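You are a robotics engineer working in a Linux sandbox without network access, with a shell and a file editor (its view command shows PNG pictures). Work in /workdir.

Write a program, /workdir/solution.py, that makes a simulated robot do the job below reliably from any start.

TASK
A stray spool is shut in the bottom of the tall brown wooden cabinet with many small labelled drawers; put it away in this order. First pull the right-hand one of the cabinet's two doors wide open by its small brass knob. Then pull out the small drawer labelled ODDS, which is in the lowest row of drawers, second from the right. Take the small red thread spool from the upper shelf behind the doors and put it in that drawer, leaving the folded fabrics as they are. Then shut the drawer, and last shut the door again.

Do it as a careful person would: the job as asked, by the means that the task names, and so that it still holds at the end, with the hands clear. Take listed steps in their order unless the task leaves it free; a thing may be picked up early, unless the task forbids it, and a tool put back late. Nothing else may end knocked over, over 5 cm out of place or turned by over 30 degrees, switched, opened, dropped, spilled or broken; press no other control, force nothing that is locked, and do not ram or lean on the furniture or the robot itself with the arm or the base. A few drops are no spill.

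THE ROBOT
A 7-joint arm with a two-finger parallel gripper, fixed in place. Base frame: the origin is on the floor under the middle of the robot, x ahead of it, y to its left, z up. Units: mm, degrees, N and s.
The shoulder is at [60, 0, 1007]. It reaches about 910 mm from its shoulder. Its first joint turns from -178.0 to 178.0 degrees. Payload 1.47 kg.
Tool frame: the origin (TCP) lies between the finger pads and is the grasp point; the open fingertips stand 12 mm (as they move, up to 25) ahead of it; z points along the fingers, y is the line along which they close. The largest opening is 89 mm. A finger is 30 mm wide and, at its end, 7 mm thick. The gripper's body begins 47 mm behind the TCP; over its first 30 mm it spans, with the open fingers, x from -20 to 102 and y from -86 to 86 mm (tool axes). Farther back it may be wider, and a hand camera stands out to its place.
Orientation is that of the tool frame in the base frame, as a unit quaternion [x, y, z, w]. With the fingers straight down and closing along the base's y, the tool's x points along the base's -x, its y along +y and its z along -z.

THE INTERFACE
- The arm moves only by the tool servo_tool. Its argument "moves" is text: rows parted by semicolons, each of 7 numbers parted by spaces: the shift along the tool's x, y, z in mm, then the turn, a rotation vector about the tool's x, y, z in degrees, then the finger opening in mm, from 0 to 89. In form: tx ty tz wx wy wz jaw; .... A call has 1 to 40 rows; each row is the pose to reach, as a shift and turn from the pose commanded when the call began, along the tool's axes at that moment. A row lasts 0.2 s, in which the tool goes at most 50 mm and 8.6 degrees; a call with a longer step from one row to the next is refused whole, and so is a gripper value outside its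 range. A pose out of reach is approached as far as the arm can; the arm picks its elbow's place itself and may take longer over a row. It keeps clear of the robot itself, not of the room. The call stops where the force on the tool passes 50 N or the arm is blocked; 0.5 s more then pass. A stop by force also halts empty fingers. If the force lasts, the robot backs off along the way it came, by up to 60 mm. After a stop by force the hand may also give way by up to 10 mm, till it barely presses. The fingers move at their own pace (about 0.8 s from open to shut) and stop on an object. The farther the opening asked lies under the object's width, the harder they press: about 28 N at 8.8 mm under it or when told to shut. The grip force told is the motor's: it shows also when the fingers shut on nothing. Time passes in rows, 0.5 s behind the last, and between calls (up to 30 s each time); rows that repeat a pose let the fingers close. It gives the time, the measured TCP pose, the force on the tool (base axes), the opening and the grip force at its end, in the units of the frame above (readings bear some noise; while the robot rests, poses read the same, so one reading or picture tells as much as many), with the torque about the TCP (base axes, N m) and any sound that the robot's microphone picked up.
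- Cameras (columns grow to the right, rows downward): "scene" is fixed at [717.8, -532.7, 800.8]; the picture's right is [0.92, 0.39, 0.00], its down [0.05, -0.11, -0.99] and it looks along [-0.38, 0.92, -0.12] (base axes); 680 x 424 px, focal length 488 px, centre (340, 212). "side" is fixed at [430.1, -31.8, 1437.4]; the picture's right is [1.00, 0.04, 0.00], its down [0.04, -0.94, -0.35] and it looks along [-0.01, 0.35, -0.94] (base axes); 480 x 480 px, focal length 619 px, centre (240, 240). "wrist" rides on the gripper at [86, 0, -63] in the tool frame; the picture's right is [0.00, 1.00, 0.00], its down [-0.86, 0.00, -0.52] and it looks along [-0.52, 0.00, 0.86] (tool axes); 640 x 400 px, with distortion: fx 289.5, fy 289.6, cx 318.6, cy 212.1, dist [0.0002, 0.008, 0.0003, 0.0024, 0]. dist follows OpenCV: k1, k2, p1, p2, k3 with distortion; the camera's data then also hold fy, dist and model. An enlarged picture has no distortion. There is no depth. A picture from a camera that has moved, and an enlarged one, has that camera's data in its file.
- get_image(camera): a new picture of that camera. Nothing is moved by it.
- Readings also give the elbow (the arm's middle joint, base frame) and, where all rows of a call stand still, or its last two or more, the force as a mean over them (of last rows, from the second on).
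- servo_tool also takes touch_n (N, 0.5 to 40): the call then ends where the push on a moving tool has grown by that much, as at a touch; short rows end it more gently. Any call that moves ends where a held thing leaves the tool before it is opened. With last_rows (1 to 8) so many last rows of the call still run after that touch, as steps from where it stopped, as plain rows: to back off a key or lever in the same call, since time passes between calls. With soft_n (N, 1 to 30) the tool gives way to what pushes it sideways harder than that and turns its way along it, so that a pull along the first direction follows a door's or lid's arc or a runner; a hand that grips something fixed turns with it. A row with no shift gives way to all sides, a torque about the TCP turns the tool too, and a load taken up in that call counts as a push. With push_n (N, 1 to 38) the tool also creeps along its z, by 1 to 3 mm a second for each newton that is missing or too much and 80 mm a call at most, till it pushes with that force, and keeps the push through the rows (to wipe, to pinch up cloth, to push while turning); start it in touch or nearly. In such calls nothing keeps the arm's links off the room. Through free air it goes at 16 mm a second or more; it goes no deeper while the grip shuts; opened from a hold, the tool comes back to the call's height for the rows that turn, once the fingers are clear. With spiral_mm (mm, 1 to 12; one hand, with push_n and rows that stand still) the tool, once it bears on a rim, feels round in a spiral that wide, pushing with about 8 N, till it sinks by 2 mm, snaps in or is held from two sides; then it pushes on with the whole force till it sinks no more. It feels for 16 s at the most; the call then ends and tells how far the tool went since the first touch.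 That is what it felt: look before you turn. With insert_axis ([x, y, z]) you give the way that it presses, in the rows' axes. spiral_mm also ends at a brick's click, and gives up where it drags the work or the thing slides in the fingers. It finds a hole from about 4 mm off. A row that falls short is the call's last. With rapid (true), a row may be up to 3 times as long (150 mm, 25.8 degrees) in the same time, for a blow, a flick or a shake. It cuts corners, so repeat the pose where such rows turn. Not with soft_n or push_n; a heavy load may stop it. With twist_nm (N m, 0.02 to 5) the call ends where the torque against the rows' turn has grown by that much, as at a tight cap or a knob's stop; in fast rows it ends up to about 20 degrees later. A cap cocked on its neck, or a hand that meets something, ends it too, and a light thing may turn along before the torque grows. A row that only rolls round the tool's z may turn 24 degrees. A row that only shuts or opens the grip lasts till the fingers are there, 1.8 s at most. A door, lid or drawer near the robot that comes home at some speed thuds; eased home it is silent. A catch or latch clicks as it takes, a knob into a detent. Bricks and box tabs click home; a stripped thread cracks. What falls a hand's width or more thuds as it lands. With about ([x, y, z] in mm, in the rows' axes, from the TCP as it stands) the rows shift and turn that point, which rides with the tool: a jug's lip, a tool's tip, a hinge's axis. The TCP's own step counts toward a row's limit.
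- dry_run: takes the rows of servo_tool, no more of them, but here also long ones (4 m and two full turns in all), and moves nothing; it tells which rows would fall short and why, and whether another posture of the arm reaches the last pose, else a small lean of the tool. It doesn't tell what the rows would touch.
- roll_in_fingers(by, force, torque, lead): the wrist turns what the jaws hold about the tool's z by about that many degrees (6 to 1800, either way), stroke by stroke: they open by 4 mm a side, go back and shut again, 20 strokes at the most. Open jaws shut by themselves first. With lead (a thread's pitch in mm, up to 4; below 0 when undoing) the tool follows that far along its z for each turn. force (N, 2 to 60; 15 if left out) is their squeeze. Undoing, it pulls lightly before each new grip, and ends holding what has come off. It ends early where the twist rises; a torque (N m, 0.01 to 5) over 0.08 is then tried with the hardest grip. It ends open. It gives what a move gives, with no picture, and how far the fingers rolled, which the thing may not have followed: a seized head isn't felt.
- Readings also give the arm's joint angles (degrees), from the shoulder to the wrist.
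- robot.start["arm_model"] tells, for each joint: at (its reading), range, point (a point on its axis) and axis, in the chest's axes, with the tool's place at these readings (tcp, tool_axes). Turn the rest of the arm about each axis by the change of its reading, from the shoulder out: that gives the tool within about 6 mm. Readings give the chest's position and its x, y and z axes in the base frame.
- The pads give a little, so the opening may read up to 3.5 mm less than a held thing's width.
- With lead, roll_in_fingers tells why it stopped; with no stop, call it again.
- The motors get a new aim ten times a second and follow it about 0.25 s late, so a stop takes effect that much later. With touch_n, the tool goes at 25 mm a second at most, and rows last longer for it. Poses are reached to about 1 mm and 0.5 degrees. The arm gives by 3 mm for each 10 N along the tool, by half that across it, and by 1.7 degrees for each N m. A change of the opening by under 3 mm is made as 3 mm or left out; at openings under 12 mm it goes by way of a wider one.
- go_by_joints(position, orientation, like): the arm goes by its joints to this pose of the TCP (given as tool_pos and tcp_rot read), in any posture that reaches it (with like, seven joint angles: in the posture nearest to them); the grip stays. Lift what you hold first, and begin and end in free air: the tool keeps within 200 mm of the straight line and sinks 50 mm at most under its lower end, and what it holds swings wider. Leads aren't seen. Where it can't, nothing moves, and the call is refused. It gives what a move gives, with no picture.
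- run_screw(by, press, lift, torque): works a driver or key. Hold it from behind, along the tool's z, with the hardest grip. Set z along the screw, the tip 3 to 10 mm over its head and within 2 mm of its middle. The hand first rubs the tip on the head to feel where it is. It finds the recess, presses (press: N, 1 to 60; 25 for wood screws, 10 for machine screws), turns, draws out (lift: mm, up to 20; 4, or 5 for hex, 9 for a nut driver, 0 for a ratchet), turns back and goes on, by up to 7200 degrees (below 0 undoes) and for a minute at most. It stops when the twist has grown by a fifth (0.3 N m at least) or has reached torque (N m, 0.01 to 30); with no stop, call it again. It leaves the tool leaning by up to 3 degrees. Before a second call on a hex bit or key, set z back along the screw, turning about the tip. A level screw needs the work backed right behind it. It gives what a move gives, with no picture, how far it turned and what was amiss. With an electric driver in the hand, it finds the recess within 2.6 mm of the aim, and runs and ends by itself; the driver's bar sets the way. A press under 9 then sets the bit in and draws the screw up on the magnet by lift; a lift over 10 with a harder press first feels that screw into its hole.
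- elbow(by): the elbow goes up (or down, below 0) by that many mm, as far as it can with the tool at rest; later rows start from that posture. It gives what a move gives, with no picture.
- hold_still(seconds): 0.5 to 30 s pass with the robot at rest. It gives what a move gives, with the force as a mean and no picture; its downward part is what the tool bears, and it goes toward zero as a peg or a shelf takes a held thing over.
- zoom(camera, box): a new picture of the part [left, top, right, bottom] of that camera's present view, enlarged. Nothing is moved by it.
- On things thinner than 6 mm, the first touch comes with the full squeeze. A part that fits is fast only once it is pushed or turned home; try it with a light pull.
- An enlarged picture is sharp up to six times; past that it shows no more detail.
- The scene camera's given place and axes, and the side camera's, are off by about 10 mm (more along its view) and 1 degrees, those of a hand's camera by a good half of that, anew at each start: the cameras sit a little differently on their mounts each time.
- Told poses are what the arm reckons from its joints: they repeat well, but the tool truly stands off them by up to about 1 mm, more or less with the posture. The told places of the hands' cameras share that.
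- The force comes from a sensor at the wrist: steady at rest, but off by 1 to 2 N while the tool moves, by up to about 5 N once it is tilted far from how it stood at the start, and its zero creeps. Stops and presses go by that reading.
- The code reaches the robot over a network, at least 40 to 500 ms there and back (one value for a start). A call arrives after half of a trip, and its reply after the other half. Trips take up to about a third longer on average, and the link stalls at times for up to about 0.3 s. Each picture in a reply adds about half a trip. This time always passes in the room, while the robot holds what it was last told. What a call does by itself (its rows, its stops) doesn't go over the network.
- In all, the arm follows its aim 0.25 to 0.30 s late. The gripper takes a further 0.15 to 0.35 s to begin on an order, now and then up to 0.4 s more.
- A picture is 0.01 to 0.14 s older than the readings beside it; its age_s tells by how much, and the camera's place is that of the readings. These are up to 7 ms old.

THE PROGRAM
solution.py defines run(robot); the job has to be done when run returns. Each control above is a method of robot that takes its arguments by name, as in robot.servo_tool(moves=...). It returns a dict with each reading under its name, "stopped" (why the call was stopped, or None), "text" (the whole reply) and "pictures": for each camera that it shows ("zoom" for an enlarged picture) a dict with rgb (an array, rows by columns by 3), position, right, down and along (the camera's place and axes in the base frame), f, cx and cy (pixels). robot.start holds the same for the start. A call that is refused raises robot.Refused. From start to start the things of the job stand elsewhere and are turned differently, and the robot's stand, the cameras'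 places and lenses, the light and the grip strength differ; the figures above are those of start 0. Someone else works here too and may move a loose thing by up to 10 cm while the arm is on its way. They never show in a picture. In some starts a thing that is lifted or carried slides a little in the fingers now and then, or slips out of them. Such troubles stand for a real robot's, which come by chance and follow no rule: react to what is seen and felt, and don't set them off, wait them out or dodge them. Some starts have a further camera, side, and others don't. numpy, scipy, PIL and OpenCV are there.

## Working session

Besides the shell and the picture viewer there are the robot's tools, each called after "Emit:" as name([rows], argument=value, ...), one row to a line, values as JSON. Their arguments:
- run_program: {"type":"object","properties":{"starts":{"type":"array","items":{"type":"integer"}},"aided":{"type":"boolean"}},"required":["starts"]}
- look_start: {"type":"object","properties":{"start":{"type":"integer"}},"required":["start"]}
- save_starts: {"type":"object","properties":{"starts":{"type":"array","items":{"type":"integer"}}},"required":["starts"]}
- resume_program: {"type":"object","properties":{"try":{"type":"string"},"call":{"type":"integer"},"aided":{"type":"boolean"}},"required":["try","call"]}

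Start 0 reads:
time_s: 0.0
tool_pos: [340.4, 242.9, 864.6]
tcp_rot: [0.0, 1.0, 0.0, 0.0]
ft_force: [0.0, 0.0, 0.0]
wrist_torque: [0.0, 0.0, 0.0]
gripper_width: 88.8
grasp_force: 0.0
joint angles: [40.7, -9.8, 0.2, 146.0, 0.0, 43.9, -139.1]
elbow: [61.1, 0.9, 1305.0]
chest position: [-0.2, -0.1, 1006.9]
chest axes: [[1.0, 0.0, 0.0], [0.0, 1.0, 0.0], [0.0, 0.0, 1.0]]
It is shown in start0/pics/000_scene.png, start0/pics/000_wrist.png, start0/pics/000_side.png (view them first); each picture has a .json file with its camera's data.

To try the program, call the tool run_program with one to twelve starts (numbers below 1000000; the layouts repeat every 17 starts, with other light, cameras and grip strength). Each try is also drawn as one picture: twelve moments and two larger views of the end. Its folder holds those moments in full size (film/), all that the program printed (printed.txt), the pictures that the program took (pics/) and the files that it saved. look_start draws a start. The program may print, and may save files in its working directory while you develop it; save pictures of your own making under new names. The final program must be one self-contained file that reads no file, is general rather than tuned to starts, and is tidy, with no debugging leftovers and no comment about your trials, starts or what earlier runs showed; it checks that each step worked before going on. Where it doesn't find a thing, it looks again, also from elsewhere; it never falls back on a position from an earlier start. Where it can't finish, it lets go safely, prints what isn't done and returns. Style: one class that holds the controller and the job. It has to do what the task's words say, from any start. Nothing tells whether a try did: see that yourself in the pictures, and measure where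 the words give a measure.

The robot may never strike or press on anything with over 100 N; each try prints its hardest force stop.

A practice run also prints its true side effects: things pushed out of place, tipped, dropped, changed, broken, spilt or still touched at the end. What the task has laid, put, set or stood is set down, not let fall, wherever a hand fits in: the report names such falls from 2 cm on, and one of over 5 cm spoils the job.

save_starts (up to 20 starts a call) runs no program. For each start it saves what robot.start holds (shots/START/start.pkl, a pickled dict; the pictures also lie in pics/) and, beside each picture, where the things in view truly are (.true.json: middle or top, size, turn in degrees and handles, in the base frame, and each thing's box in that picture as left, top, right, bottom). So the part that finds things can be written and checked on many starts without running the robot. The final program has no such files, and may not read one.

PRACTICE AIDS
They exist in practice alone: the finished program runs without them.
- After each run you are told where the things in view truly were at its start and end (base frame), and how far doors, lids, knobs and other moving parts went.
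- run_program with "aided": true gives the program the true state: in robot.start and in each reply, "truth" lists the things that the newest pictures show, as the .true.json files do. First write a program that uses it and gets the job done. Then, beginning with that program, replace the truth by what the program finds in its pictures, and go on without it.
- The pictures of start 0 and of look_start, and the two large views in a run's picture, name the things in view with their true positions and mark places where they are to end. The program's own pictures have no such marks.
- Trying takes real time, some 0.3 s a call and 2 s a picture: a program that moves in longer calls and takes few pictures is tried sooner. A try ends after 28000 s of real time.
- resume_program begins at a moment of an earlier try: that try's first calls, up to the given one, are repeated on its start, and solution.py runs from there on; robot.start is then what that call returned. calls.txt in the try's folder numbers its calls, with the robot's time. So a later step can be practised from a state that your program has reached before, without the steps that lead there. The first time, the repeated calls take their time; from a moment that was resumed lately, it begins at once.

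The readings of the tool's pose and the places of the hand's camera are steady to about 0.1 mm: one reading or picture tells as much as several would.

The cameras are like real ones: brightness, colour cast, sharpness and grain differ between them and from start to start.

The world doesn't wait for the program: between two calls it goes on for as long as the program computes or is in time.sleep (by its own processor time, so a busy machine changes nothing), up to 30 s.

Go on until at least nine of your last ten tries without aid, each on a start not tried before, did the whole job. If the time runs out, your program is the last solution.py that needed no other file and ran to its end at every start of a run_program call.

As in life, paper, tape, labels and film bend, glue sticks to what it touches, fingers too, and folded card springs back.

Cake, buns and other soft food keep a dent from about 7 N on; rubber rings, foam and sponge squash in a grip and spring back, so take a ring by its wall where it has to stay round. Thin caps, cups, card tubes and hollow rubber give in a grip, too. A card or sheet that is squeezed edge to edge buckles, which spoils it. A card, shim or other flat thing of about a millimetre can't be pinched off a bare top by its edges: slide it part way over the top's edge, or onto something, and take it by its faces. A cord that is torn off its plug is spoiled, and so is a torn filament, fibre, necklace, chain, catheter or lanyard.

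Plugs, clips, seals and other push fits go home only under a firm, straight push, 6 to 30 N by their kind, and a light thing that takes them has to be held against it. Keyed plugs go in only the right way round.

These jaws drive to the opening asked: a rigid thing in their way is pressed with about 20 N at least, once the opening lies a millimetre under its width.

```bash
cd /workdir; ls -laR . | head -50; cat start0/pics/*.json; nproc; free -g; python3 -c "import cv2, scipy, numpy; print(cv2.__version__, scipy.__version__, numpy.__version__)"
```

```text
.:
total 16
drwxr-xr-x  4 agent agent 4096 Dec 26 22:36 .
drwxr-xr-x 22 root  root  4096 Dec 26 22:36 ..
drwxr-xr-x  2 agent agent 4096 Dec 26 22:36 pics
drwxr-xr-x  3 agent agent 4096 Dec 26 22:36 start0

./pics:
total 8
drwxr-xr-x 2 agent agent 4096 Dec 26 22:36 .
drwxr-xr-x 4 agent agent 4096 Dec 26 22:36 ..

./start0:
total 12
drwxr-xr-x 3 agent agent 4096 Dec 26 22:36 .
drwxr-xr-x 4 agent agent 4096 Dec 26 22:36 ..
drwxr-xr-x 2 agent agent 4096 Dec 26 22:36 pics

./start0/pics:
total 1104
drwxr-xr-x 2 agent agent   4096 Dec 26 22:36 .
drwxr-xr-x 3 agent agent   4096 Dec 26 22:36 ..
-rw-r--r-- 1 agent agent    193 Jan  1  1970 000_scene.json
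-rw-r--r-- 1 agent agent 419814 Jan  1  1970 000_scene.png
-rw-r--r-- 1 agent agent    193 Jan  1  1970 000_side.json
-rw-r--r-- 1 agent agent 313890 Jan  1  1970 000_side.png
-rw-r--r-- 1 agent agent    268 Jan  1  1970 000_wrist.json
-rw-r--r-- 1 agent agent 371948 Jan  1  1970 000_wrist.png
{"position": [717.8, -532.7, 800.8], "right": [0.9229, 0.385, 0.0], "down": [0.0477, -0.1143, -0.9923], "along": [-0.382, 0.9158, -0.1238], "f": 488.5, "cx": 340.0, "cy": 212.0, "age_s": 0.094}{"position": [430.1, -31.8, 1437.4], "right": [0.9992, 0.0398, 0.0], "down": [0.0373, -0.9356, -0.351], "along": [-0.014, 0.3508, -0.9364], "f": 618.8, "cx": 240.0, "cy": 240.0, "age_s": 0.061}{"position": [253.9, 242.2, 927.3], "right": [-0.0021, 1.0, -0.001], "down": [0.8564, 0.0023, 0.5163], "along": [0.5164, 0.0002, -0.8564], "f": 289.5, "cx": 318.6, "cy": 212.1, "fy": 289.6, "dist": [0.0002, 0.008, 0.0003, 0.0024, 0], "model": "radial", "age_s": 0.022}2
               total        used        free      shared  buff/cache   available
Mem:               3           0           3           0           0           3
Swap:              0           0           0
4.12.0 1.16.1 2.3.5
```

View /workdir/start0/pics/000_scene.png

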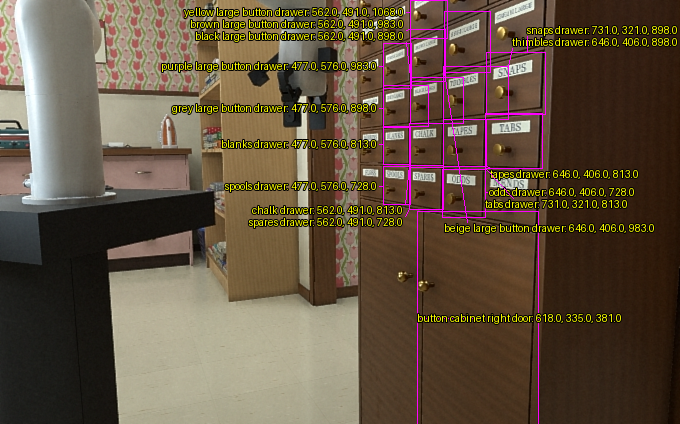

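View /workdir/start0/pics/000_wrist.png

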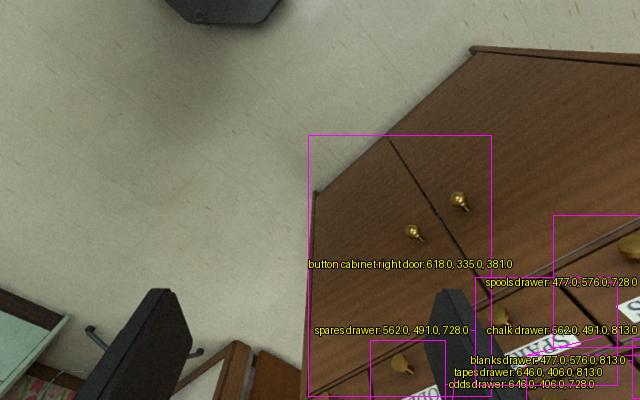

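View /workdir/start0/pics/000_side.png

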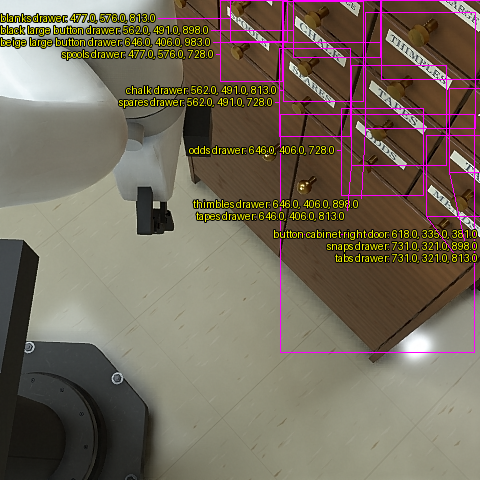

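Emit:
save_starts(starts=[0,1,2,3,4,5,6,7,8,9,10,11,12,13,14,15,16])

```text
shots/0: start.pkl, pics/000_scene.true.json, pics/000_wrist.true.json, pics/000_side.true.json
shots/1: start.pkl, pics/000_scene.true.json, pics/000_wrist.true.json, pics/000_side.true.json
shots/2: start.pkl, pics/000_scene.true.json, pics/000_wrist.true.json, pics/000_side.true.json
shots/3: start.pkl, pics/000_scene.true.json, pics/000_wrist.true.json, pics/000_side.true.json
shots/4: start.pkl, pics/000_scene.true.json, pics/000_wrist.true.json, pics/000_side.true.json
shots/5: start.pkl, pics/000_scene.true.json, pics/000_wrist.true.json, pics/000_side.true.json
shots/6: start.pkl, pics/000_scene.true.json, pics/000_wrist.true.json, pics/000_side.true.json
shots/7: start.pkl, pics/000_scene.true.json, pics/000_wrist.true.json, pics/000_side.true.json
shots/8: start.pkl, pics/000_scene.true.json, pics/000_wrist.true.json, pics/000_side.true.json
shots/9: start.pkl, pics/000_scene.true.json, pics/000_wrist.true.json, pics/000_side.true.json
shots/10: start.pkl, pics/000_scene.true.json, pics/000_wrist.true.json, pics/000_side.true.json
shots/11: start.pkl, pics/000_scene.true.json, pics/000_wrist.true.json, pics/000_side.true.json
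shots/12: start.pkl, pics/000_scene.true.json, pics/000_wrist.true.json, pics/000_side.true.json
shots/13: start.pkl, pics/000_scene.true.json, pics/000_wrist.true.json, pics/000_side.true.json
shots/14: start.pkl, pics/000_scene.true.json, pics/000_wrist.true.json, pics/000_side.true.json
shots/15: start.pkl, pics/000_scene.true.json, pics/000_wrist.true.json, pics/000_side.true.json
shots/16: start.pkl, pics/000_scene.true.json, pics/000_wrist.true.json, pics/000_side.true.json
```

```bash
cd /workdir; ls shots/0 shots/0/pics; cat shots/0/pics/000_scene.true.json; echo; python3 -c "
import pickle
d=pickle.load(open('shots/0/start.pkl','rb'))
for k,v in d.items():
    if k=='pictures':
        for c,p in v.items(): print(c,{a:(b if a!='rgb' else b.shape) for a,b in p.items()})
    else: print(k,v)
"
```

```text
shots/0:
pics
start.pkl

shots/0/pics:
000_scene.json
000_scene.png
000_scene.true.json
000_side.json
000_side.png
000_side.true.json
000_wrist.json
000_wrist.png
000_wrist.true.json
{"time_s": 0.0, "things": [{"name": "button cabinet right door", "centre": [618.0, 335.0, 381.0], "handles": [[518.0, 390.0, 550.0]], "moves": "turns", "axis": [0.0, 0.0, 1.0], "pivot": [718.0, 224.0, 70.0], "now": 0.0, "shut_open": [0.0, 100.0], "box": [417, 211, 538, 424]}, {"name": "odds drawer", "centre": [646.0, 406.0, 728.0], "handles": [[577.0, 337.0, 727.0]], "moves": "slides", "axis": [-0.71, -0.71, 0.0], "now": 0.0, "shut_open": [0.0, 144.0], "box": [442, 169, 485, 217]}, {"name": "black large button drawer", "centre": [562.0, 491.0, 898.0], "handles": [[492.0, 421.0, 898.0]], "moves": "slides", "axis": [-0.71, -0.71, 0.0], "now": 0.0, "shut_open": [0.0, 144.0], "box": [410, 77, 463, 123]}, {"name": "chalk drawer", "centre": [562.0, 491.0, 813.0], "handles": [[492.0, 421.0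, 812.0]], "moves": "slides", "axis": [-0.71, -0.71, 0.0], "now": 0.0, "shut_open": [0.0, 144.0], "box": [409, 123, 443, 165]}, {"name": "thimbles drawer", "centre": [646.0, 406.0, 898.0], "handles": [[577.0, 337.0, 898.0]], "moves": "slides", "axis": [-0.71, -0.71, 0.0], "now": 0.0, "shut_open": [0.0, 144.0], "box": [443, 66, 508, 119]}, {"name": "tapes drawer", "centre": [646.0, 406.0, 813.0], "handles": [[577.0, 337.0, 812.0]], "moves": "slides", "axis": [-0.71, -0.71, 0.0], "now": 0.0, "shut_open": [0.0, 144.0], "box": [443, 119, 486, 166]}, {"name": "brown large button drawer", "centre": [562.0, 491.0, 983.0], "handles": [[492.0, 421.0, 982.0]], "moves": "slides", "axis": [-0.71, -0.71, 0.0], "now": 0.0, "shut_open": [0.0, 144.0], "box": [410, 29, 445, 81]}, {"name": "spares drawer", "centre": [562.0, 491.0, 728.0], "handles": [[492.0, 421.0, 727.0]], "moves": "slides", "axis": [-0.71, -0.71, 0.0], "now": 0.0, "shut_open": [0.0, 144.0], "box": [409, 167, 443, 209]}, {"name": "grey large button drawer", "centre": [477.0, 576.0, 898.0], "handles": [[407.0, 506.0, 898.0]], "moves": "slides", "axis": [-0.71, -0.71, 0.0], "now": 0.0, "shut_open": [0.0, 144.0], "box": [383, 85, 428, 126]}, {"name": "blanks drawer", "centre": [477.0, 576.0, 813.0], "handles": [[407.0, 506.0, 812.0]], "moves": "slides", "axis": [-0.71, -0.71, 0.0], "now": 0.0, "shut_open": [0.0, 144.0], "box": [383, 127, 410, 164]}, {"name": "beige large button drawer", "centre": [646.0, 406.0, 983.0], "handles": [[577.0, 337.0, 982.0]], "moves": "slides", "axis": [-0.71, -0.71, 0.0], "now": 0.0, "shut_open": [0.0, 144.0], "box": [444, 11, 490, 72]}, {"name": "purple large button drawer", "centre": [477.0, 576.0, 983.0], "handles": [[407.0, 506.0, 982.0]], "moves": "slides", "axis": [-0.71, -0.71, 0.0], "now":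 0.0, "shut_open": [0.0, 144.0], "box": [383, 43, 411, 88]}, {"name": "spools drawer", "centre": [477.0, 576.0, 728.0], "handles": [[407.0, 506.0, 727.0]], "moves": "slides", "axis": [-0.71, -0.71, 0.0], "now": 0.0, "shut_open": [0.0, 144.0], "box": [383, 166, 410, 204]}, {"name": "yellow large button drawer", "centre": [562.0, 491.0, 1068.0], "handles": [[492.0, 421.0, 1068.0]], "moves": "slides", "axis": [-0.71, -0.71, 0.0], "now": 0.0, "shut_open": [0.0, 144.0], "box": [410, 0, 447, 38]}, {"name": "snaps drawer", "centre": [731.0, 321.0, 898.0], "handles": [[662.0, 252.0, 898.0]], "moves": "slides", "axis": [-0.71, -0.71, 0.0], "now": 0.0, "shut_open": [0.0, 144.0], "box": [486, 52, 545, 114]}, {"name": "tabs drawer", "centre": [731.0, 321.0, 813.0], "handles": [[662.0, 252.0, 812.0]], "moves": "slides", "axis": [-0.71, -0.71, 0.0], "now": 0.0, "shut_open": [0.0, 144.0], "box": [485, 113, 542, 168]}]}
stopped None
text time_s: 0.0
tool_pos: [340.4, 242.9, 864.6]
tcp_rot: [0.0, 1.0, 0.0, 0.0]
ft_force: [0.0, 0.0, 0.0]
wrist_torque: [0.0, 0.0, 0.0]
gripper_width: 88.8
grasp_force: 0.0
joint angles: [40.7, -9.8, 0.2, 146.0, 0.0, 43.9, -139.1]
elbow: [61.1, 0.9, 1305.0]
chest position: [-0.2, -0.1, 1006.9]
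chest axes: [[1.0, 0.0, 0.0], [0.0, 1.0, 0.0], [0.0, 0.0, 1.0]]
time_s 0.0
tool_pos [340.4, 242.9, 864.6]
tcp_rot [0.0, 1.0, 0.0, 0.0]
ft_force [0.0, 0.0, 0.0]
wrist_torque [0.0, 0.0, 0.0]
gripper_width 88.8
grasp_force 0.0
joint angles [40.7, -9.8, 0.2, 146.0, 0.0, 43.9, -139.1]
elbow [61.1, 0.9, 1305.0]
chest position [-0.2, -0.1, 1006.9]
chest axes [[1.0, 0.0, 0.0], [0.0, 1.0, 0.0], [0.0, 0.0, 1.0]]
scene {'position': array([ 717.8, -532.7,  800.8]), 'right': array([0.9229, 0.385 , 0.    ]), 'down': array([ 0.0477, -0.1143, -0.9923]), 'along': array([-0.382 ,  0.9158, -0.1238]), 'f': 488.5, 'cx': 340.0, 'cy': 212.0, 'age_s': 0.094, 'rgb': (424, 680, 3)}
wrist {'position': array([253.9, 242.2, 927.3]), 'right': array([-0.0021,  1.    , -0.001 ]), 'down': array([0.8564, 0.0023, 0.5163]), 'along': array([ 5.164e-01,  2.000e-04, -8.564e-01]), 'f': 289.5, 'cx': 318.6, 'cy': 212.1, 'fy': 289.6, 'dist': array([0.0002, 0.008 , 0.0003, 0.0024, 0.    ]), 'model': 'radial', 'age_s': 0.022, 'rgb': (400, 640, 3)}
side {'position': array([ 430.1,  -31.8, 1437.4]), 'right': array([0.9992, 0.0398, 0.    ]), 'down': array([ 0.0373, -0.9356, -0.351 ]), 'along': array([-0.014 ,  0.3508, -0.9364]), 'f': 618.8, 'cx': 240.0, 'cy': 240.0, 'age_s': 0.061, 'rgb': (480, 480, 3)}
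arm_model {'at': [40.74, -9.82, 0.18, 145.95, 0.05, 43.88, -139.13], 'range': [[-175.0, 175.0], [-116.0, 118.0], [-175.0, 175.0], [-3.0, 181.0], [-175.0, 175.0], [-95.0, 178.0], [-175.0, 175.0]], 'point': [[60.0, 0.0, 0.0], [60.0, 0.0, 0.0], [22.1, -32.6, 288.7], [61.2, 1.3, 297.7], [282.9, 193.2, 104.4], [282.9, 193.2, 104.4], [340.3, 243.0, 7.4]], 'axis': [[0.0, 0.0, 1.0], [-0.6526, 0.7577, 0.0], [-0.1292, -0.1113, 0.9854], [-0.655, 0.7557, -0.0005], [0.5239, 0.4536, -0.721], [-0.6545, 0.756, 0.0], [-0.0002, -0.0001, -1.0]], 'slides': [False, False, False, False, False, False, False], 'tcp': [340.3, 243.0, -142.4], 'tool_axes': [[-1.0, -0.0003, 0.0002], [-0.0003, 1.0, -0.0001], [-0.0002, -0.0001, -1.0]]}
```

```bash
cd /workdir; cat > summ.py <<'E'
import pickle, json, numpy as np
from PIL import Image
for s in range(17):
    d=pickle.load(open(f'shots/{s}/start.pkl','rb'))
    th={}
    for c in d['pictures']:
        for t in json.load(open(f'shots/{s}/pics/000_{c}.true.json'))['things']: th[t['name']]=t
    door=th.get('button cabinet right door'); o=th.get('odds drawer')
    print(s,list(d['pictures']),d['tool_pos'],d['tcp_rot'],d['joint angles'],d['chest position'], d['arm_model']['point'][0])
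    print('   door',door and (door['handles'],door['pivot'],door['shut_open']),'odds',o and (o['handles'],o['axis'],o['shut_open']), [n for n in th if 'drawer' not in n])
    print('   scene',d['pictures']['scene']['position'],d['pictures']['scene']['along'],d['pictures']['scene']['f'], 'wrist', d['pictures']['wrist']['f'],d['pictures']['wrist']['rgb'].shape)
for c,w,h in (('scene',453,283),('wrist',453,283),('side',320,320)):
    n=4 if c!='side' else 6
    im=Image.new('RGB',(w*n,h*((17+n-1)//n)))
    for s in range(17):
        d=pickle.load(open(f'shots/{s}/start.pkl','rb'))
        if c in d['pictures']:
            im.paste(Image.fromarray(d['pictures'][c]['rgb']).resize((w,h)),((s%n)*w,(s//n)*h))
    im.save(f'm_{c}.png')
E
python3 summ.py
```

```text
0 ['scene', 'wrist', 'side'] [340.4, 242.9, 864.6] [0.0, 1.0, 0.0, 0.0] [40.7, -9.8, 0.2, 146.0, 0.0, 43.9, -139.1] [-0.2, -0.1, 1006.9] [60.0, 0.0, 0.0]
   door ([[518.0, 390.0, 550.0]], [718.0, 224.0, 70.0], [0.0, 100.0]) odds ([[577.0, 337.0, 727.0]], [-0.71, -0.71, 0.0], [0.0, 144.0]) ['button cabinet right door']
   scene [ 717.8 -532.7  800.8] [-0.382   0.9158 -0.1238] 488.5 wrist 289.5 (400, 640, 3)
1 ['scene', 'wrist', 'side'] [406.0, 327.2, 949.5] [0.0, 1.0, -0.001, 0.0] [41.5, 2.3, 2.0, 117.2, -0.1, 60.5, -136.5] [0.1, 0.0, 1006.9] [60.0, 0.0, 0.0]
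   door ([[518.0, 390.0, 550.0]], [718.0, 224.0, 70.0], [0.0, 100.0]) odds ([[577.0, 337.0, 727.0]], [-0.71, -0.71, 0.0], [0.0, 144.0]) ['button cabinet right door']
   scene [-104.5  646.8 1002.7] [ 0.7131 -0.6055 -0.3534] 503.1 wrist 289.5 (400, 640, 3)
2 ['scene', 'wrist', 'side'] [16.8, -416.5, 879.5] [0.0, 1.0, 0.0, 0.0] [-95.2, -2.7, -0.8, 135.4, -0.1, 47.2, 84.1] [-0.0, -0.1, 1007.0] [60.0, 0.0, 0.0]
   door ([[355.0, -482.0, 550.0]], [189.0, -682.0, 70.0], [0.0, 100.0]) odds ([[301.0, -542.0, 727.0]], [-0.71, 0.71, 0.0], [0.0, 144.0]) ['button cabinet right door']
   scene [-545.3 -485.   970.1] [ 0.9329  0.1645 -0.3203] 489.1 wrist 289.5 (400, 640, 3)
3 ['scene', 'wrist', 'side'] [431.1, 176.8, 880.7] [0.0, 1.0, 0.0, 0.001] [30.6, -4.3, -5.2, 137.0, -0.5, 47.2, -154.1] [0.1, 0.1, 1007.0] [60.0, 0.0, 0.0]
   door ([[517.0, 320.0, 550.0]], [718.0, 154.0, 70.0], [0.0, 100.0]) odds ([[577.0, 266.0, 727.0]], [-0.71, -0.71, 0.0], [0.0, 144.0]) ['button cabinet right door']
   scene [ 213.4 -866.6 1065.9] [ 0.1885  0.9369 -0.2945] 582.5 wrist 289.5 (400, 640, 3)
4 ['scene', 'wrist', 'side'] [533.7, -20.8, 917.2] [-0.001, 1.0, 0.0, 0.001] [74.2, 49.7, -94.4, 116.9, 51.6, 76.1, 140.5] [-0.0, -0.0, 1007.1] [60.0, 0.0, 0.0]
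   door ([[517.0, 391.0, 550.0]], [718.0, 224.0, 70.0], [0.0, 100.0]) odds ([[577.0, 337.0, 727.0]], [-0.71, -0.71, 0.0], [0.0, 144.0]) ['button cabinet right door']
   scene [ 414.2 -885.8  954. ] [-0.0108  0.978  -0.2083] 582.5 wrist 289.5 (400, 640, 3)
5 ['scene', 'wrist', 'side'] [402.3, -61.5, 925.2] [0.0, 1.0, 0.0, 0.001] [-66.7, -34.4, 51.6, 143.4, 29.8, 63.0, 144.9] [0.0, 0.2, 1007.0] [60.0, 0.0, 0.0]
   door ([[553.0, 355.0, 550.0]], [753.0, 189.0, 70.0], [0.0, 100.0]) odds ([[612.0, 301.0, 727.0]], [-0.71, -0.71, 0.0], [0.0, 144.0]) ['button cabinet right door']
   scene [ 777.5 -578.4  799.3] [-0.3985  0.9091 -0.1209] 497.4 wrist 289.5 (400, 640, 3)
6 ['scene', 'wrist', 'side'] [522.4, -109.6, 965.0] [-0.001, 1.0, 0.0, -0.001] [-117.7, -55.0, 78.2, 111.4, 53.3, 87.0, 128.0] [0.1, 0.1, 1007.0] [60.0, 0.0, 0.0]
   door ([[642.0, 210.0, 550.0]], [666.0, -49.0, 70.0], [0.0, 100.0]) odds ([[646.0, 130.0, 727.0]], [-1.0, 0.0, 0.0], [0.0, 144.0]) ['button cabinet right door']
   scene [ 61.8 670.5 852.4] [ 0.5415 -0.8224 -0.1744] 471.8 wrist 289.5 (400, 640, 3)
7 ['scene', 'wrist', 'side'] [462.6, -23.7, 962.3] [-0.002, 1.0, 0.0, 0.0] [85.2, 59.6, -112.6, 126.0, 52.8, 88.2, 133.4] [-0.1, -0.0, 1007.0] [60.0, 0.0, 0.0]
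   door ([[482.0, 355.0, 550.0]], [682.0, 189.0, 70.0], [0.0, 100.0]) odds ([[542.0, 301.0, 727.0]], [-0.71, -0.71, 0.0], [0.0, 144.0]) ['button cabinet right door']
   scene [ 258.9 -496.5 1001.4] [ 0.1633  0.9208 -0.3541] 491.9 wrist 289.5 (400, 640, 3)
8 ['scene', 'wrist', 'side'] [527.3, 81.2, 897.8] [0.0, 1.0, -0.001, 0.0] [-66.4, 38.9, 87.2, 119.5, -43.4, 65.9, -138.8] [0.2, -0.0, 1007.1] [60.0, 0.0, 0.0]
   door ([[447.0, 461.0, 550.0]], [647.0, 295.0, 70.0], [0.0, 100.0]) odds ([[506.0, 407.0, 727.0]], [-0.71, -0.71, 0.0], [0.0, 144.0]) ['button cabinet right door']
   scene [ 390.9 -493.6  903.4] [-0.0784  0.9723 -0.22  ] 532.3 wrist 289.5 (400, 640, 3)
9 ['scene', 'wrist', 'side'] [272.0, 335.5, 887.8] [0.0, 1.0, 0.0, 0.001] [56.9, -7.6, 0.8, 139.2, 0.1, 48.3, -122.4] [0.1, -0.1, 1006.9] [60.0, 0.0, 0.0]
   door ([[642.0, 310.0, 550.0]], [666.0, 51.0, 70.0], [0.0, 100.0]) odds ([[646.0, 230.0, 727.0]], [-1.0, 0.0, 0.0], [0.0, 144.0]) ['button cabinet right door']
   scene [-115.3  616.3  857.9] [ 0.7763 -0.6056 -0.1752] 516.2 wrist 289.5 (400, 640, 3)
10 ['scene', 'wrist', 'side'] [355.5, 356.0, 947.2] [0.0, 1.0, 0.0, 0.0] [48.3, -0.2, 2.0, 120.5, 0.0, 59.6, -129.8] [0.0, 0.0, 1007.1] [60.0, 0.0, 0.0]
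   door ([[482.0, 426.0, 550.0]], [682.0, 260.0, 70.0], [0.0, 100.0]) odds ([[541.0, 372.0, 727.0]], [-0.71, -0.71, 0.0], [0.0, 144.0]) ['button cabinet right door']
   scene [ 736.3 -487.7  817.4] [-0.4393  0.8869 -0.1428] 492.3 wrist 289.5 (400, 640, 3)
11 ['scene', 'wrist', 'side'] [453.7, -73.7, 971.1] [0.0, 1.0, 0.0, 0.0] [-93.4, -45.4, 66.3, 127.1, 41.7, 78.8, 134.7] [0.2, -0.0, 1006.9] [60.0, 0.0, 0.0]
   door ([[553.0, 355.0, 550.0]], [753.0, 189.0, 70.0], [0.0, 100.0]) odds ([[612.0, 301.0, 727.0]], [-0.71, -0.71, 0.0], [0.0, 144.0]) ['button cabinet right door']
   scene [ 441.9 -611.5  871. ] [-0.016   0.9831 -0.1824] 534.1 wrist 289.5 (400, 640, 3)
12 ['scene', 'wrist', 'side'] [227.0, 481.9, 929.8] [0.0, 1.0, 0.0, 0.0] [67.5, 9.6, 3.6, 111.5, -0.7, 58.9, -108.6] [0.1, -0.0, 1007.0] [60.0, 0.0, 0.0]
   door ([[447.0, 461.0, 550.0]], [647.0, 295.0, 70.0], [0.0, 100.0]) odds ([[506.0, 407.0, 727.0]], [-0.71, -0.71, 0.0], [0.0, 144.0]) ['button cabinet right door']
   scene [-306.1  486.6 1003.8] [ 0.898  -0.2883 -0.3324] 552.7 wrist 289.5 (400, 640, 3)
13 ['scene', 'wrist', 'side'] [342.0, 153.4, 866.7] [0.001, 1.0, 0.0, 0.002] [56.6, -23.0, -28.8, 154.9, -15.2, 46.4, -139.6] [0.1, 0.1, 1007.0] [60.0, 0.0, 0.0]
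   door ([[592.0, -90.0, 550.0]], [616.0, -349.0, 70.0], [0.0, 100.0]) odds ([[596.0, -170.0, 727.0]], [-1.0, 0.0, 0.0], [0.0, 144.0]) ['button cabinet right door']
   scene [ -76.9 -639.5  854.6] [ 0.65    0.7372 -0.1844] 464.9 wrist 289.5 (400, 640, 3)
14 ['scene', 'wrist', 'side'] [449.9, 228.9, 909.4] [-0.001, 1.0, 0.0, 0.0] [25.9, 0.6, 4.5, 126.2, -0.1, 53.2, -149.6] [-0.1, -0.0, 1007.0] [60.0, 0.0, 0.0]
   door ([[517.0, 391.0, 550.0]], [718.0, 224.0, 70.0], [0.0, 100.0]) odds ([[577.0, 337.0, 727.0]], [-0.71, -0.71, 0.0], [0.0, 144.0]) ['button cabinet right door']
   scene [ 464.6 -540.3  870. ] [-0.0935  0.9773 -0.1903] 507.0 wrist 289.5 (400, 640, 3)
15 ['scene', 'wrist', 'side'] [240.7, 267.0, 885.5] [0.0, 1.0, 0.0, 0.0] [56.5, -22.5, -0.6, 153.3, -0.3, 49.2, -123.8] [-0.0, 0.0, 1006.9] [60.0, 0.0, 0.0]
   door ([[447.0, 461.0, 550.0]], [647.0, 295.0, 70.0], [0.0, 100.0]) odds ([[506.0, 407.0, 727.0]], [-0.71, -0.71, 0.0], [0.0, 144.0]) ['button cabinet right door']
   scene [ 873.7 -360.7  898.4] [-0.6215  0.7472 -0.2354] 492.0 wrist 289.5 (400, 640, 3)
16 ['scene', 'wrist', 'side'] [107.0, 339.6, 890.9] [0.001, 1.0, 0.0, -0.001] [81.6, -18.6, 0.4, 149.1, 0.2, 49.5, -98.0] [-0.0, 0.0, 1006.8] [60.0, 0.0, 0.0]
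   door ([[517.0, 391.0, 550.0]], [718.0, 224.0, 70.0], [0.0, 100.0]) odds ([[577.0, 337.0, 727.0]], [-0.71, -0.71, 0.0], [0.0, 144.0]) ['button cabinet right door']
   scene [ 402.  -523.1  805.9] [-0.0039  0.9927 -0.1205] 487.7 wrist 289.5 (400, 640, 3)
```

View /workdir/m_scene.png

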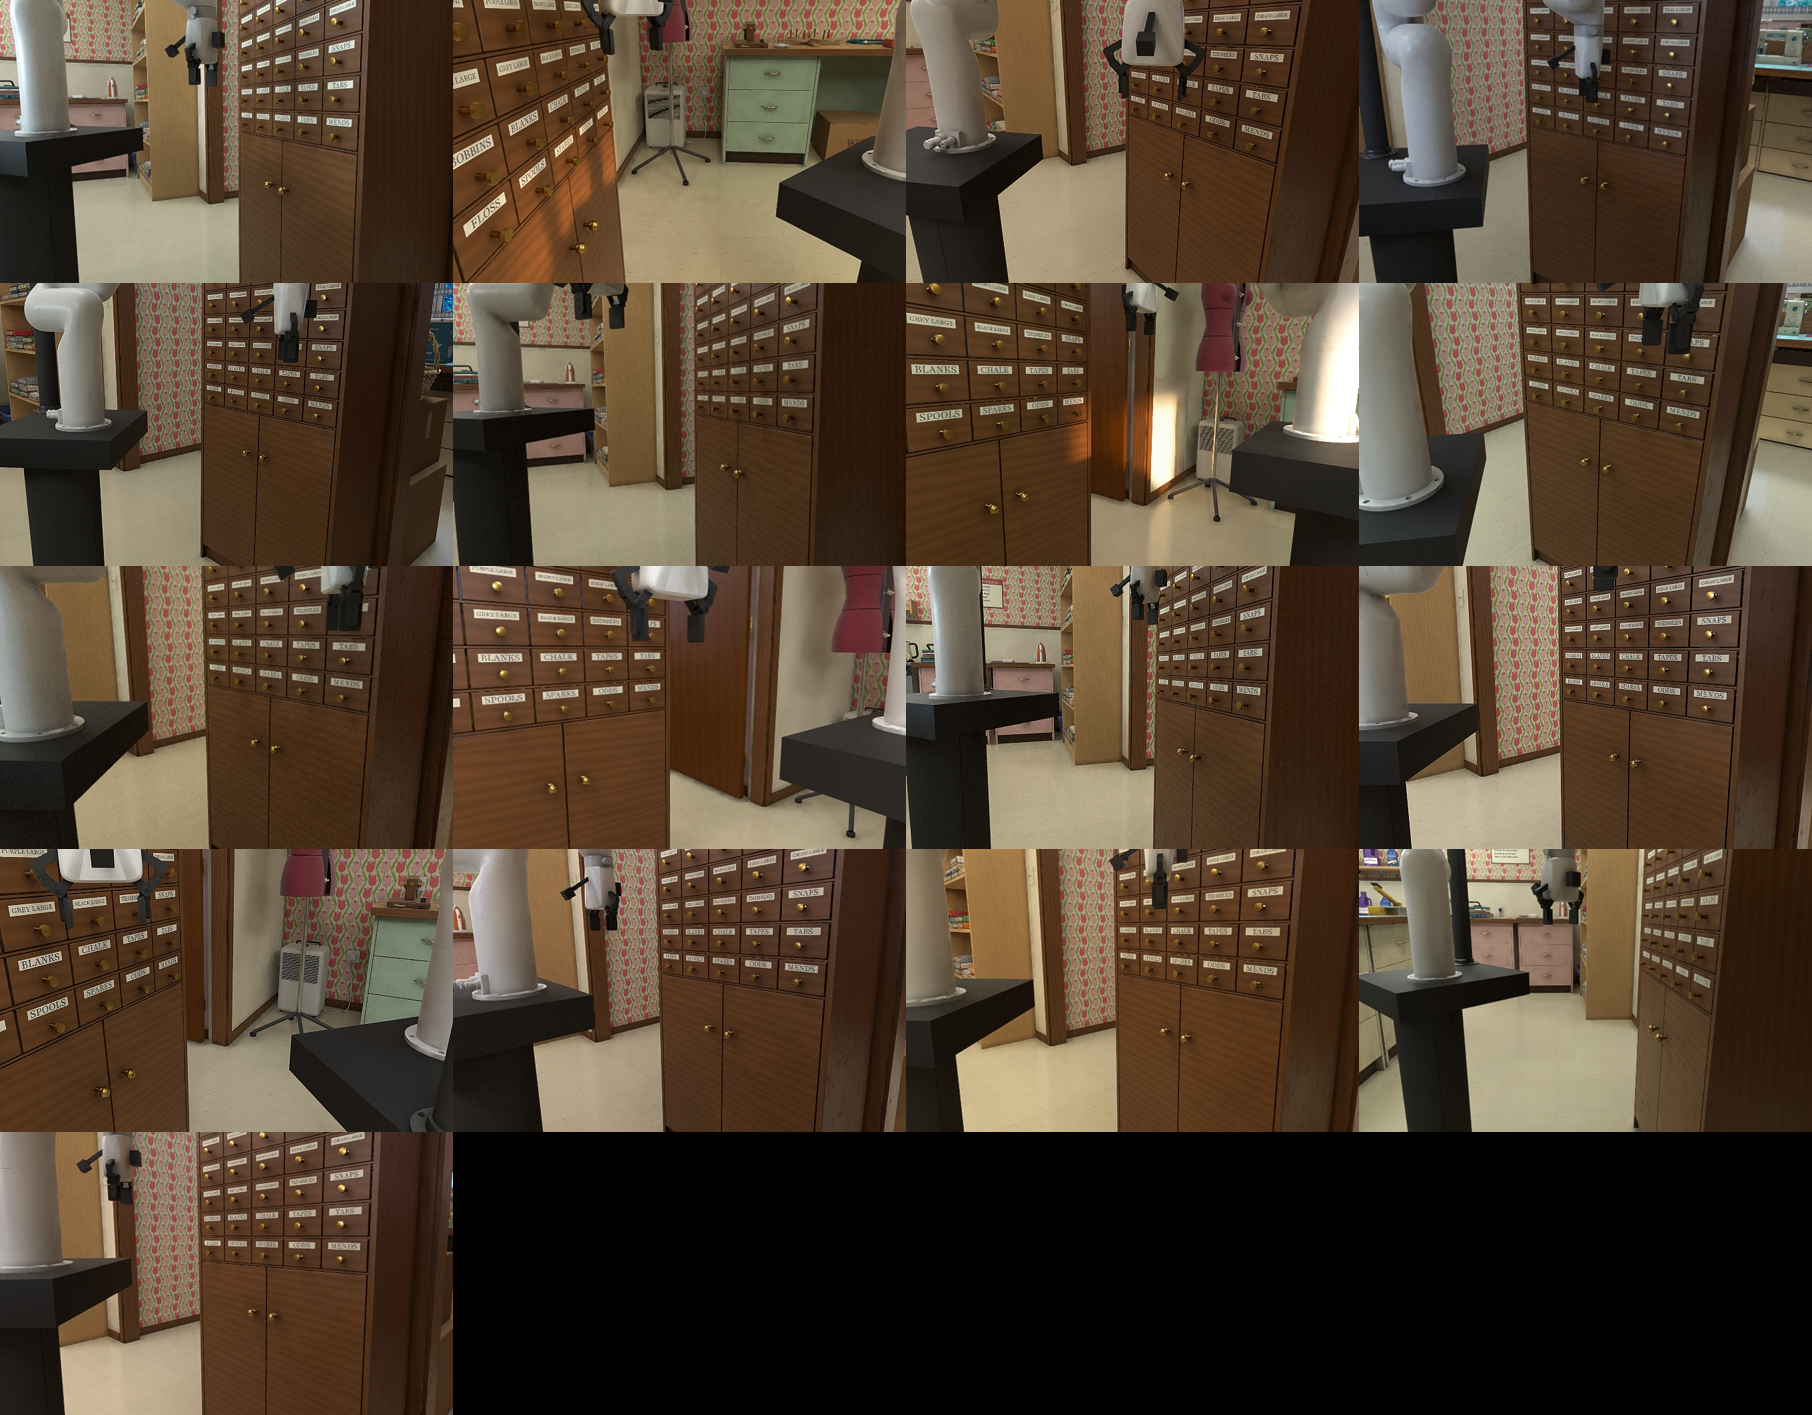

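View /workdir/m_wrist.png

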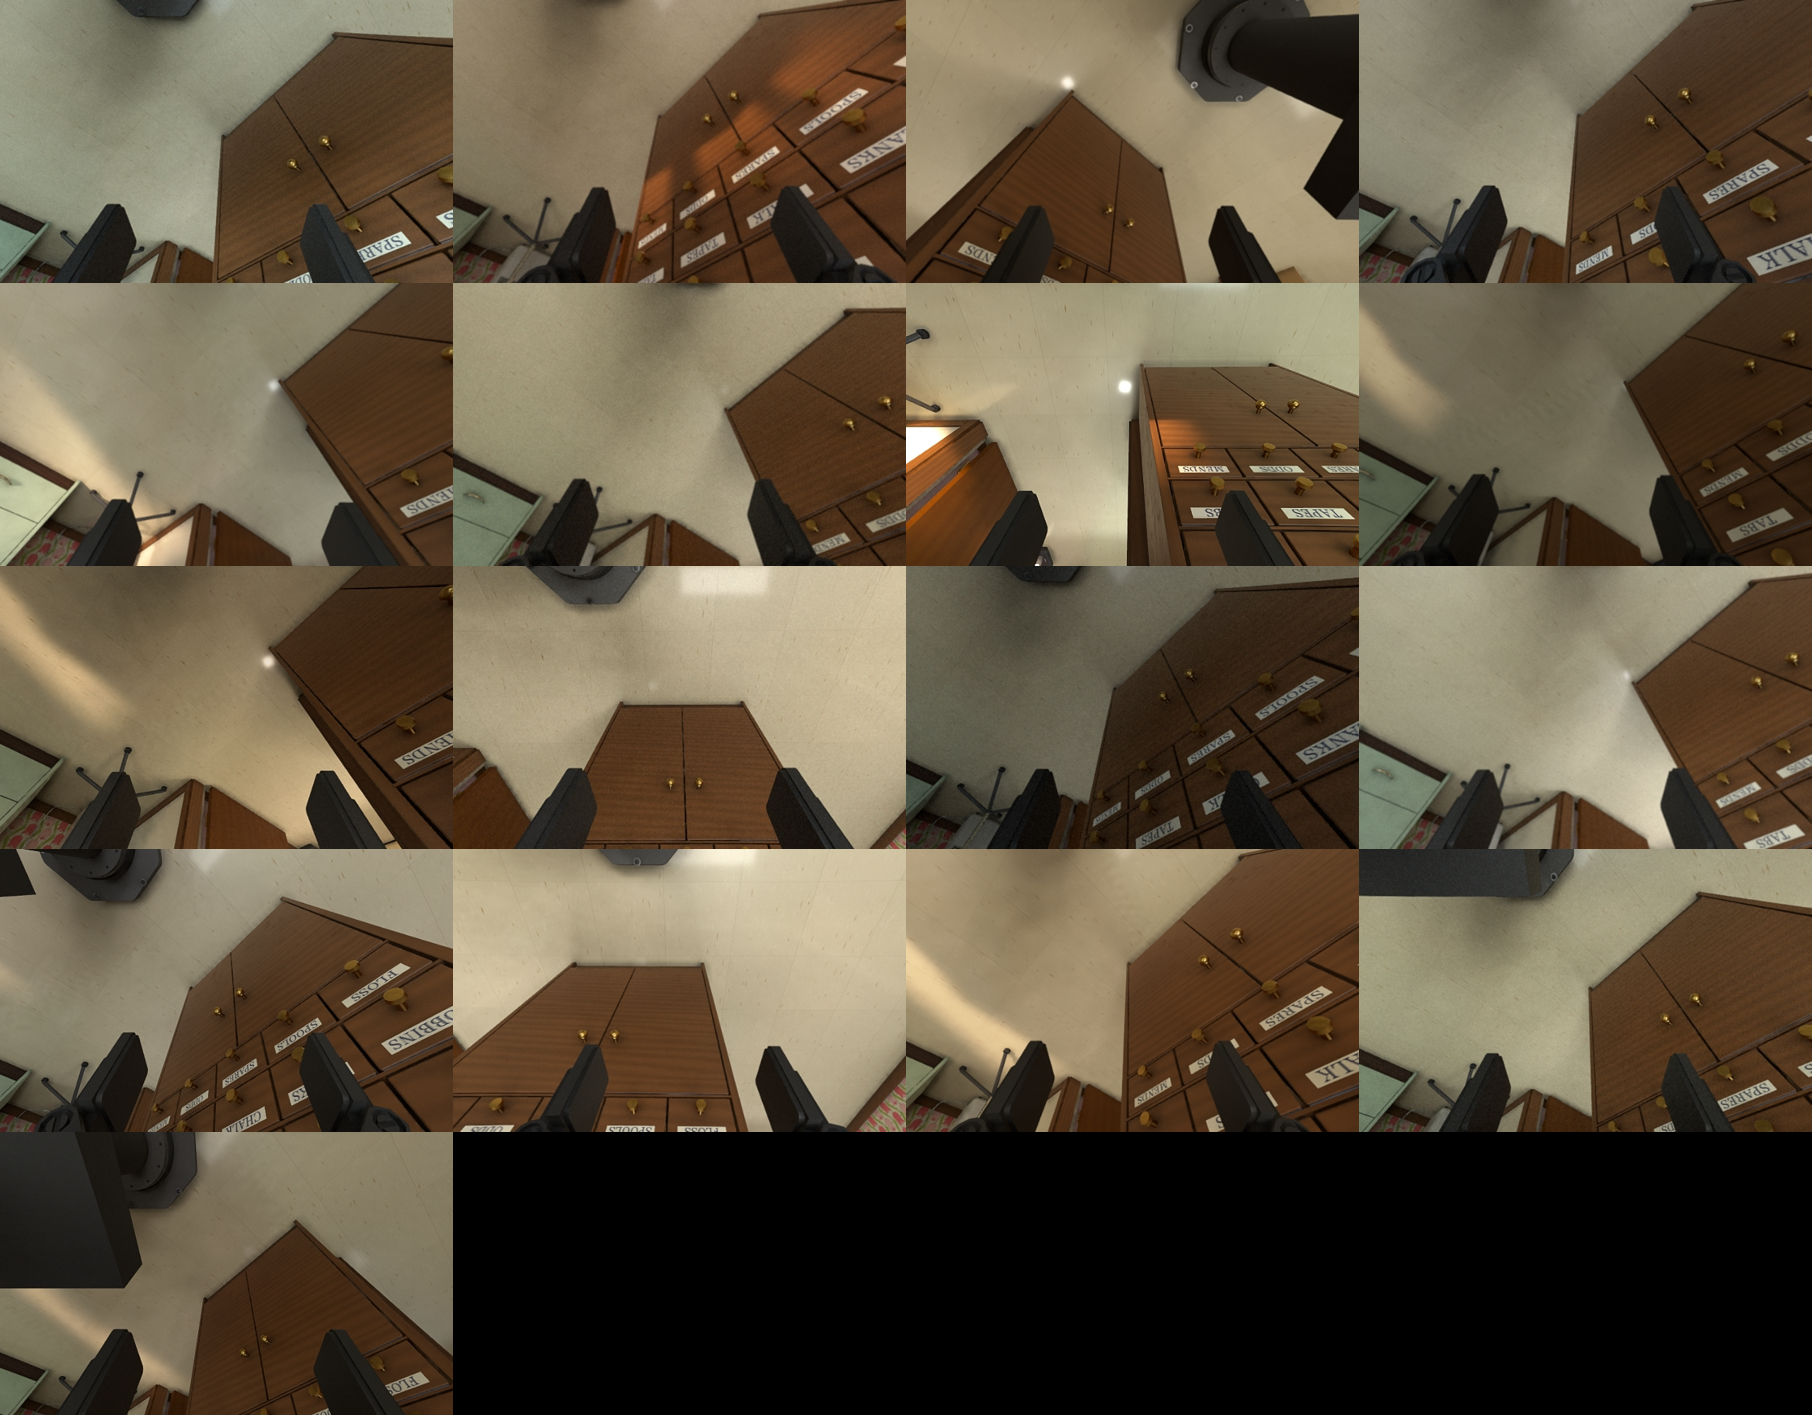

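```bash
cd /workdir; mkdir -p dev; cat > dev/kin.py <<'E'
import numpy as np
from scipy.spatial.transform import Rotation as Rot

def rot(axis, deg):
    a=np.radians(deg); x,y,z=axis; c,s=np.cos(a),np.sin(a); C=1-c
    return np.array([[c+x*x*C,x*y*C-z*s,x*z*C+y*s],[y*x*C+z*s,c+y*y*C,y*z*C-x*s],[z*x*C-y*s,z*y*C+x*s,c+z*z*C]])

class Arm:
    def __init__(s, start):
        m=start['arm_model']
        ax=np.array(start['chest axes'],float).T; o=np.array(start['chest position'],float)
        s.at=np.array(m['at'],float); s.lim=np.array(m['range'],float)
        s.pt=np.array(m['point'],float)@ax.T+o
        s.ax=np.array(m['axis'],float)@ax.T; s.ax/=np.linalg.norm(s.ax,axis=1)[:,None]
        s.tcp=ax@np.array(m['tcp'],float)+o
        s.R=Rot.from_matrix(ax@np.array(m['tool_axes'],float).T).as_matrix()
    def fk(s,q):
        R=np.eye(3); t=np.zeros(3); P=[];A=[]
        for i in range(7):
            P.append(R@s.pt[i]+t); A.append(R@s.ax[i])
            Ri=rot(s.ax[i],q[i]-s.at[i])
            t=t+R@(s.pt[i]-Ri@s.pt[i]); R=R@Ri
        return R@s.tcp+t, R@s.R, np.array(P), np.array(A)
    def ik(s,p,R,q0,bias=None,it=100,margin=4):
        q=np.array(q0,float)
        for k in range(it):
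            pp,RR,P,A=s.fk(q)
            e=np.r_[(p-pp)/300,Rot.from_matrix(R@RR.T).as_rotvec()]
            if np.abs(e).max()<5e-4 and (bias is None or k>25): return q,True
            J=np.vstack([np.cross(A,pp-P).T/300,A.T])
            Ji=J.T@np.linalg.inv(J@J.T+1e-3*np.eye(6))
            dq=Ji@e
            if bias is not None and k<25: dq+=(np.eye(7)-np.linalg.pinv(J)@J)@np.radians(bias-q)*0.3
            dq=np.degrees(dq); m=np.abs(dq).max()
            if m>15: dq*=15/m
            q=np.clip(q+dq,s.lim[:,0]+margin,s.lim[:,1]-margin)
        return q,False
E
cat > t.py <<'E'
import pickle,sys; sys.path.insert(0,'dev')
from kin import *
np.set_printoptions(precision=2,suppress=True)
S=[pickle.load(open(f'shots/{s}/start.pkl','rb')) for s in range(17)]
a=Arm(S[0])
for d in S[:8]:
    p,R,P,A=a.fk(d['joint angles']); print(p-d['tool_pos'], P[3],d['elbow'])
print(a.fk(np.zeros(7)))
for s in range(17):
    w=S[s]['pictures']['wrist']; R=Rot.from_quat(S[s]['tcp_rot']).as_matrix()
    print(R.T@(w['position']-S[s]['tool_pos']),R.T@w['along'],R.T@w['right'],w['f'],w['cx'],w['cy'],w['dist'])
E
python3 t.py
```

```text
[-0.54 -0.52 -0.58] [  61.07    1.28 1304.6 ] [61.1, 0.9, 1305.0]
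[-0.37  0.55  0.02] [ 106.64   43.83 1297.6 ] [106.9, 44.0, 1298.0]
[-0.92 -0.61  0.52] [  55.6   -38.52 1302.09] [56.1, -39.1, 1301.8]
[ 0.1  -0.72  0.16] [  88.17   11.19 1303.03] [88.9, 11.1, 1303.0]
[-0.39 -0.98 -0.07] [ 170.31  198.18 1199.52] [170.2, 198.1, 1200.1]
[-0.15 -0.3  -0.11] [  42.8   143.55 1267.11] [43.2, 143.9, 1267.0]
[ 0.    0.42 -0.21] [ 214.09  183.07 1183.76] [214.1, 183.0, 1184.0]
[ 0.09 -0.95  0.52] [ 128.39  237.52 1172.61] [128.1, 238.0, 1173.0]
(array([ -41.09,   -0.11, 1889.28]), array([[-1., -0.,  0.],
       [ 0., -1., -0.],
       [ 0., -0.,  1.]]), array([[  59.8 ,   -0.1 , 1006.9 ],
       [  59.8 ,   -0.1 , 1006.9 ],
       [  59.78,   -0.07, 1299.9 ],
       [ 112.31,   -0.06, 1299.94],
       [  34.88,   -0.18, 1642.5 ],
       [  34.88,   -0.18, 1642.5 ],
       [ -41.13,   -0.09, 1739.48]]), array([[ 0.,  0.,  1.],
       [ 0.,  1.,  0.],
       [ 0., -0.,  1.],
       [ 0.,  1.,  0.],
       [ 0., -0.,  1.],
       [ 0.,  1.,  0.],
       [ 0., -0.,  1.]]))
[ 86.5  -0.7 -62.7] [-0.52  0.    0.86] [0. 1. 0.] 289.5 318.6 212.1 [0.   0.01 0.   0.   0.  ]
[ 86.6   -0.43 -62.6 ] [-0.52 -0.    0.86] [-0.  1.  0.] 289.5 318.6 212.1 [0.   0.01 0.   0.   0.  ]
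[ 85.6  -0.2 -62.8] [-0.52 -0.    0.85] [-0.  1.  0.] 289.5 318.6 212.1 [0.   0.01 0.   0.   0.  ]
[ 85.57  -0.1  -63.17] [-0.52 -0.    0.86] [0. 1. 0.] 289.5 318.6 212.1 [0.   0.01 0.   0.   0.  ]
[ 86.57   0.17 -62.77] [-0.52  0.    0.86] [0. 1. 0.] 289.5 318.6 212.1 [0.   0.01 0.   0.   0.  ]
[ 86.67  -0.2  -62.77] [-0.52  0.    0.86] [0. 1. 0.] 289.5 318.6 212.1 [0.   0.01 0.   0.   0.  ]
[ 86.02   0.67 -62.83] [-0.52 -0.    0.86] [-0.  1.  0.] 289.5 318.6 212.1 [0.   0.01 0.   0.   0.  ]
[ 85.5   -0.36 -62.9 ] [-0.52 -0.    0.85] [-0.  1.  0.] 289.5 318.6 212.1 [0.   0.01 0.   0.   0.  ]
[ 86.7   -0.43 -62.7 ] [-0.52  0.    0.86] [-0.  1. -0.] 289.5 318.6 212.1 [0.   0.01 0.   0.   0.  ]
[ 86.07  -0.7  -62.77] [-0.52  0.    0.86] [ 0.  1. -0.] 289.5 318.6 212.1 [0.   0.01 0.   0.   0.  ]
[ 86.    0.2 -62.8] [-0.52 -0.    0.86] [0. 1. 0.] 289.5 318.6 212.1 [0.   0.01 0.   0.   0.  ]
[ 86.3   0.3 -62.6] [-0.52  0.    0.86] [ 0.  1. -0.] 289.5 318.6 212.1 [0.   0.01 0.   0.   0.  ]
[ 86.5   0.2 -62.8] [-0.52  0.    0.86] [0. 1. 0.] 289.5 318.6 212.1 [0.   0.01 0.   0.   0.  ]
[ 86.55   0.23 -63.05] [-0.52 -0.    0.86] [-0.  1.  0.] 289.5 318.6 212.1 [0.   0.01 0.   0.   0.  ]
[ 86.2    0.57 -62.6 ] [-0.52 -0.    0.86] [-0.  1. -0.] 289.5 318.6 212.1 [0.   0.01 0.   0.   0.  ]
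[ 86.5   0.5 -63.2] [-0.52  0.    0.86] [0. 1. 0.] 289.5 318.6 212.1 [0.   0.01 0.   0.   0.  ]
[ 85.93  -0.47 -62.83] [-0.52  0.    0.86] [ 0.  1. -0.] 289.5 318.6 212.1 [0.   0.01 0.   0.   0.  ]
```

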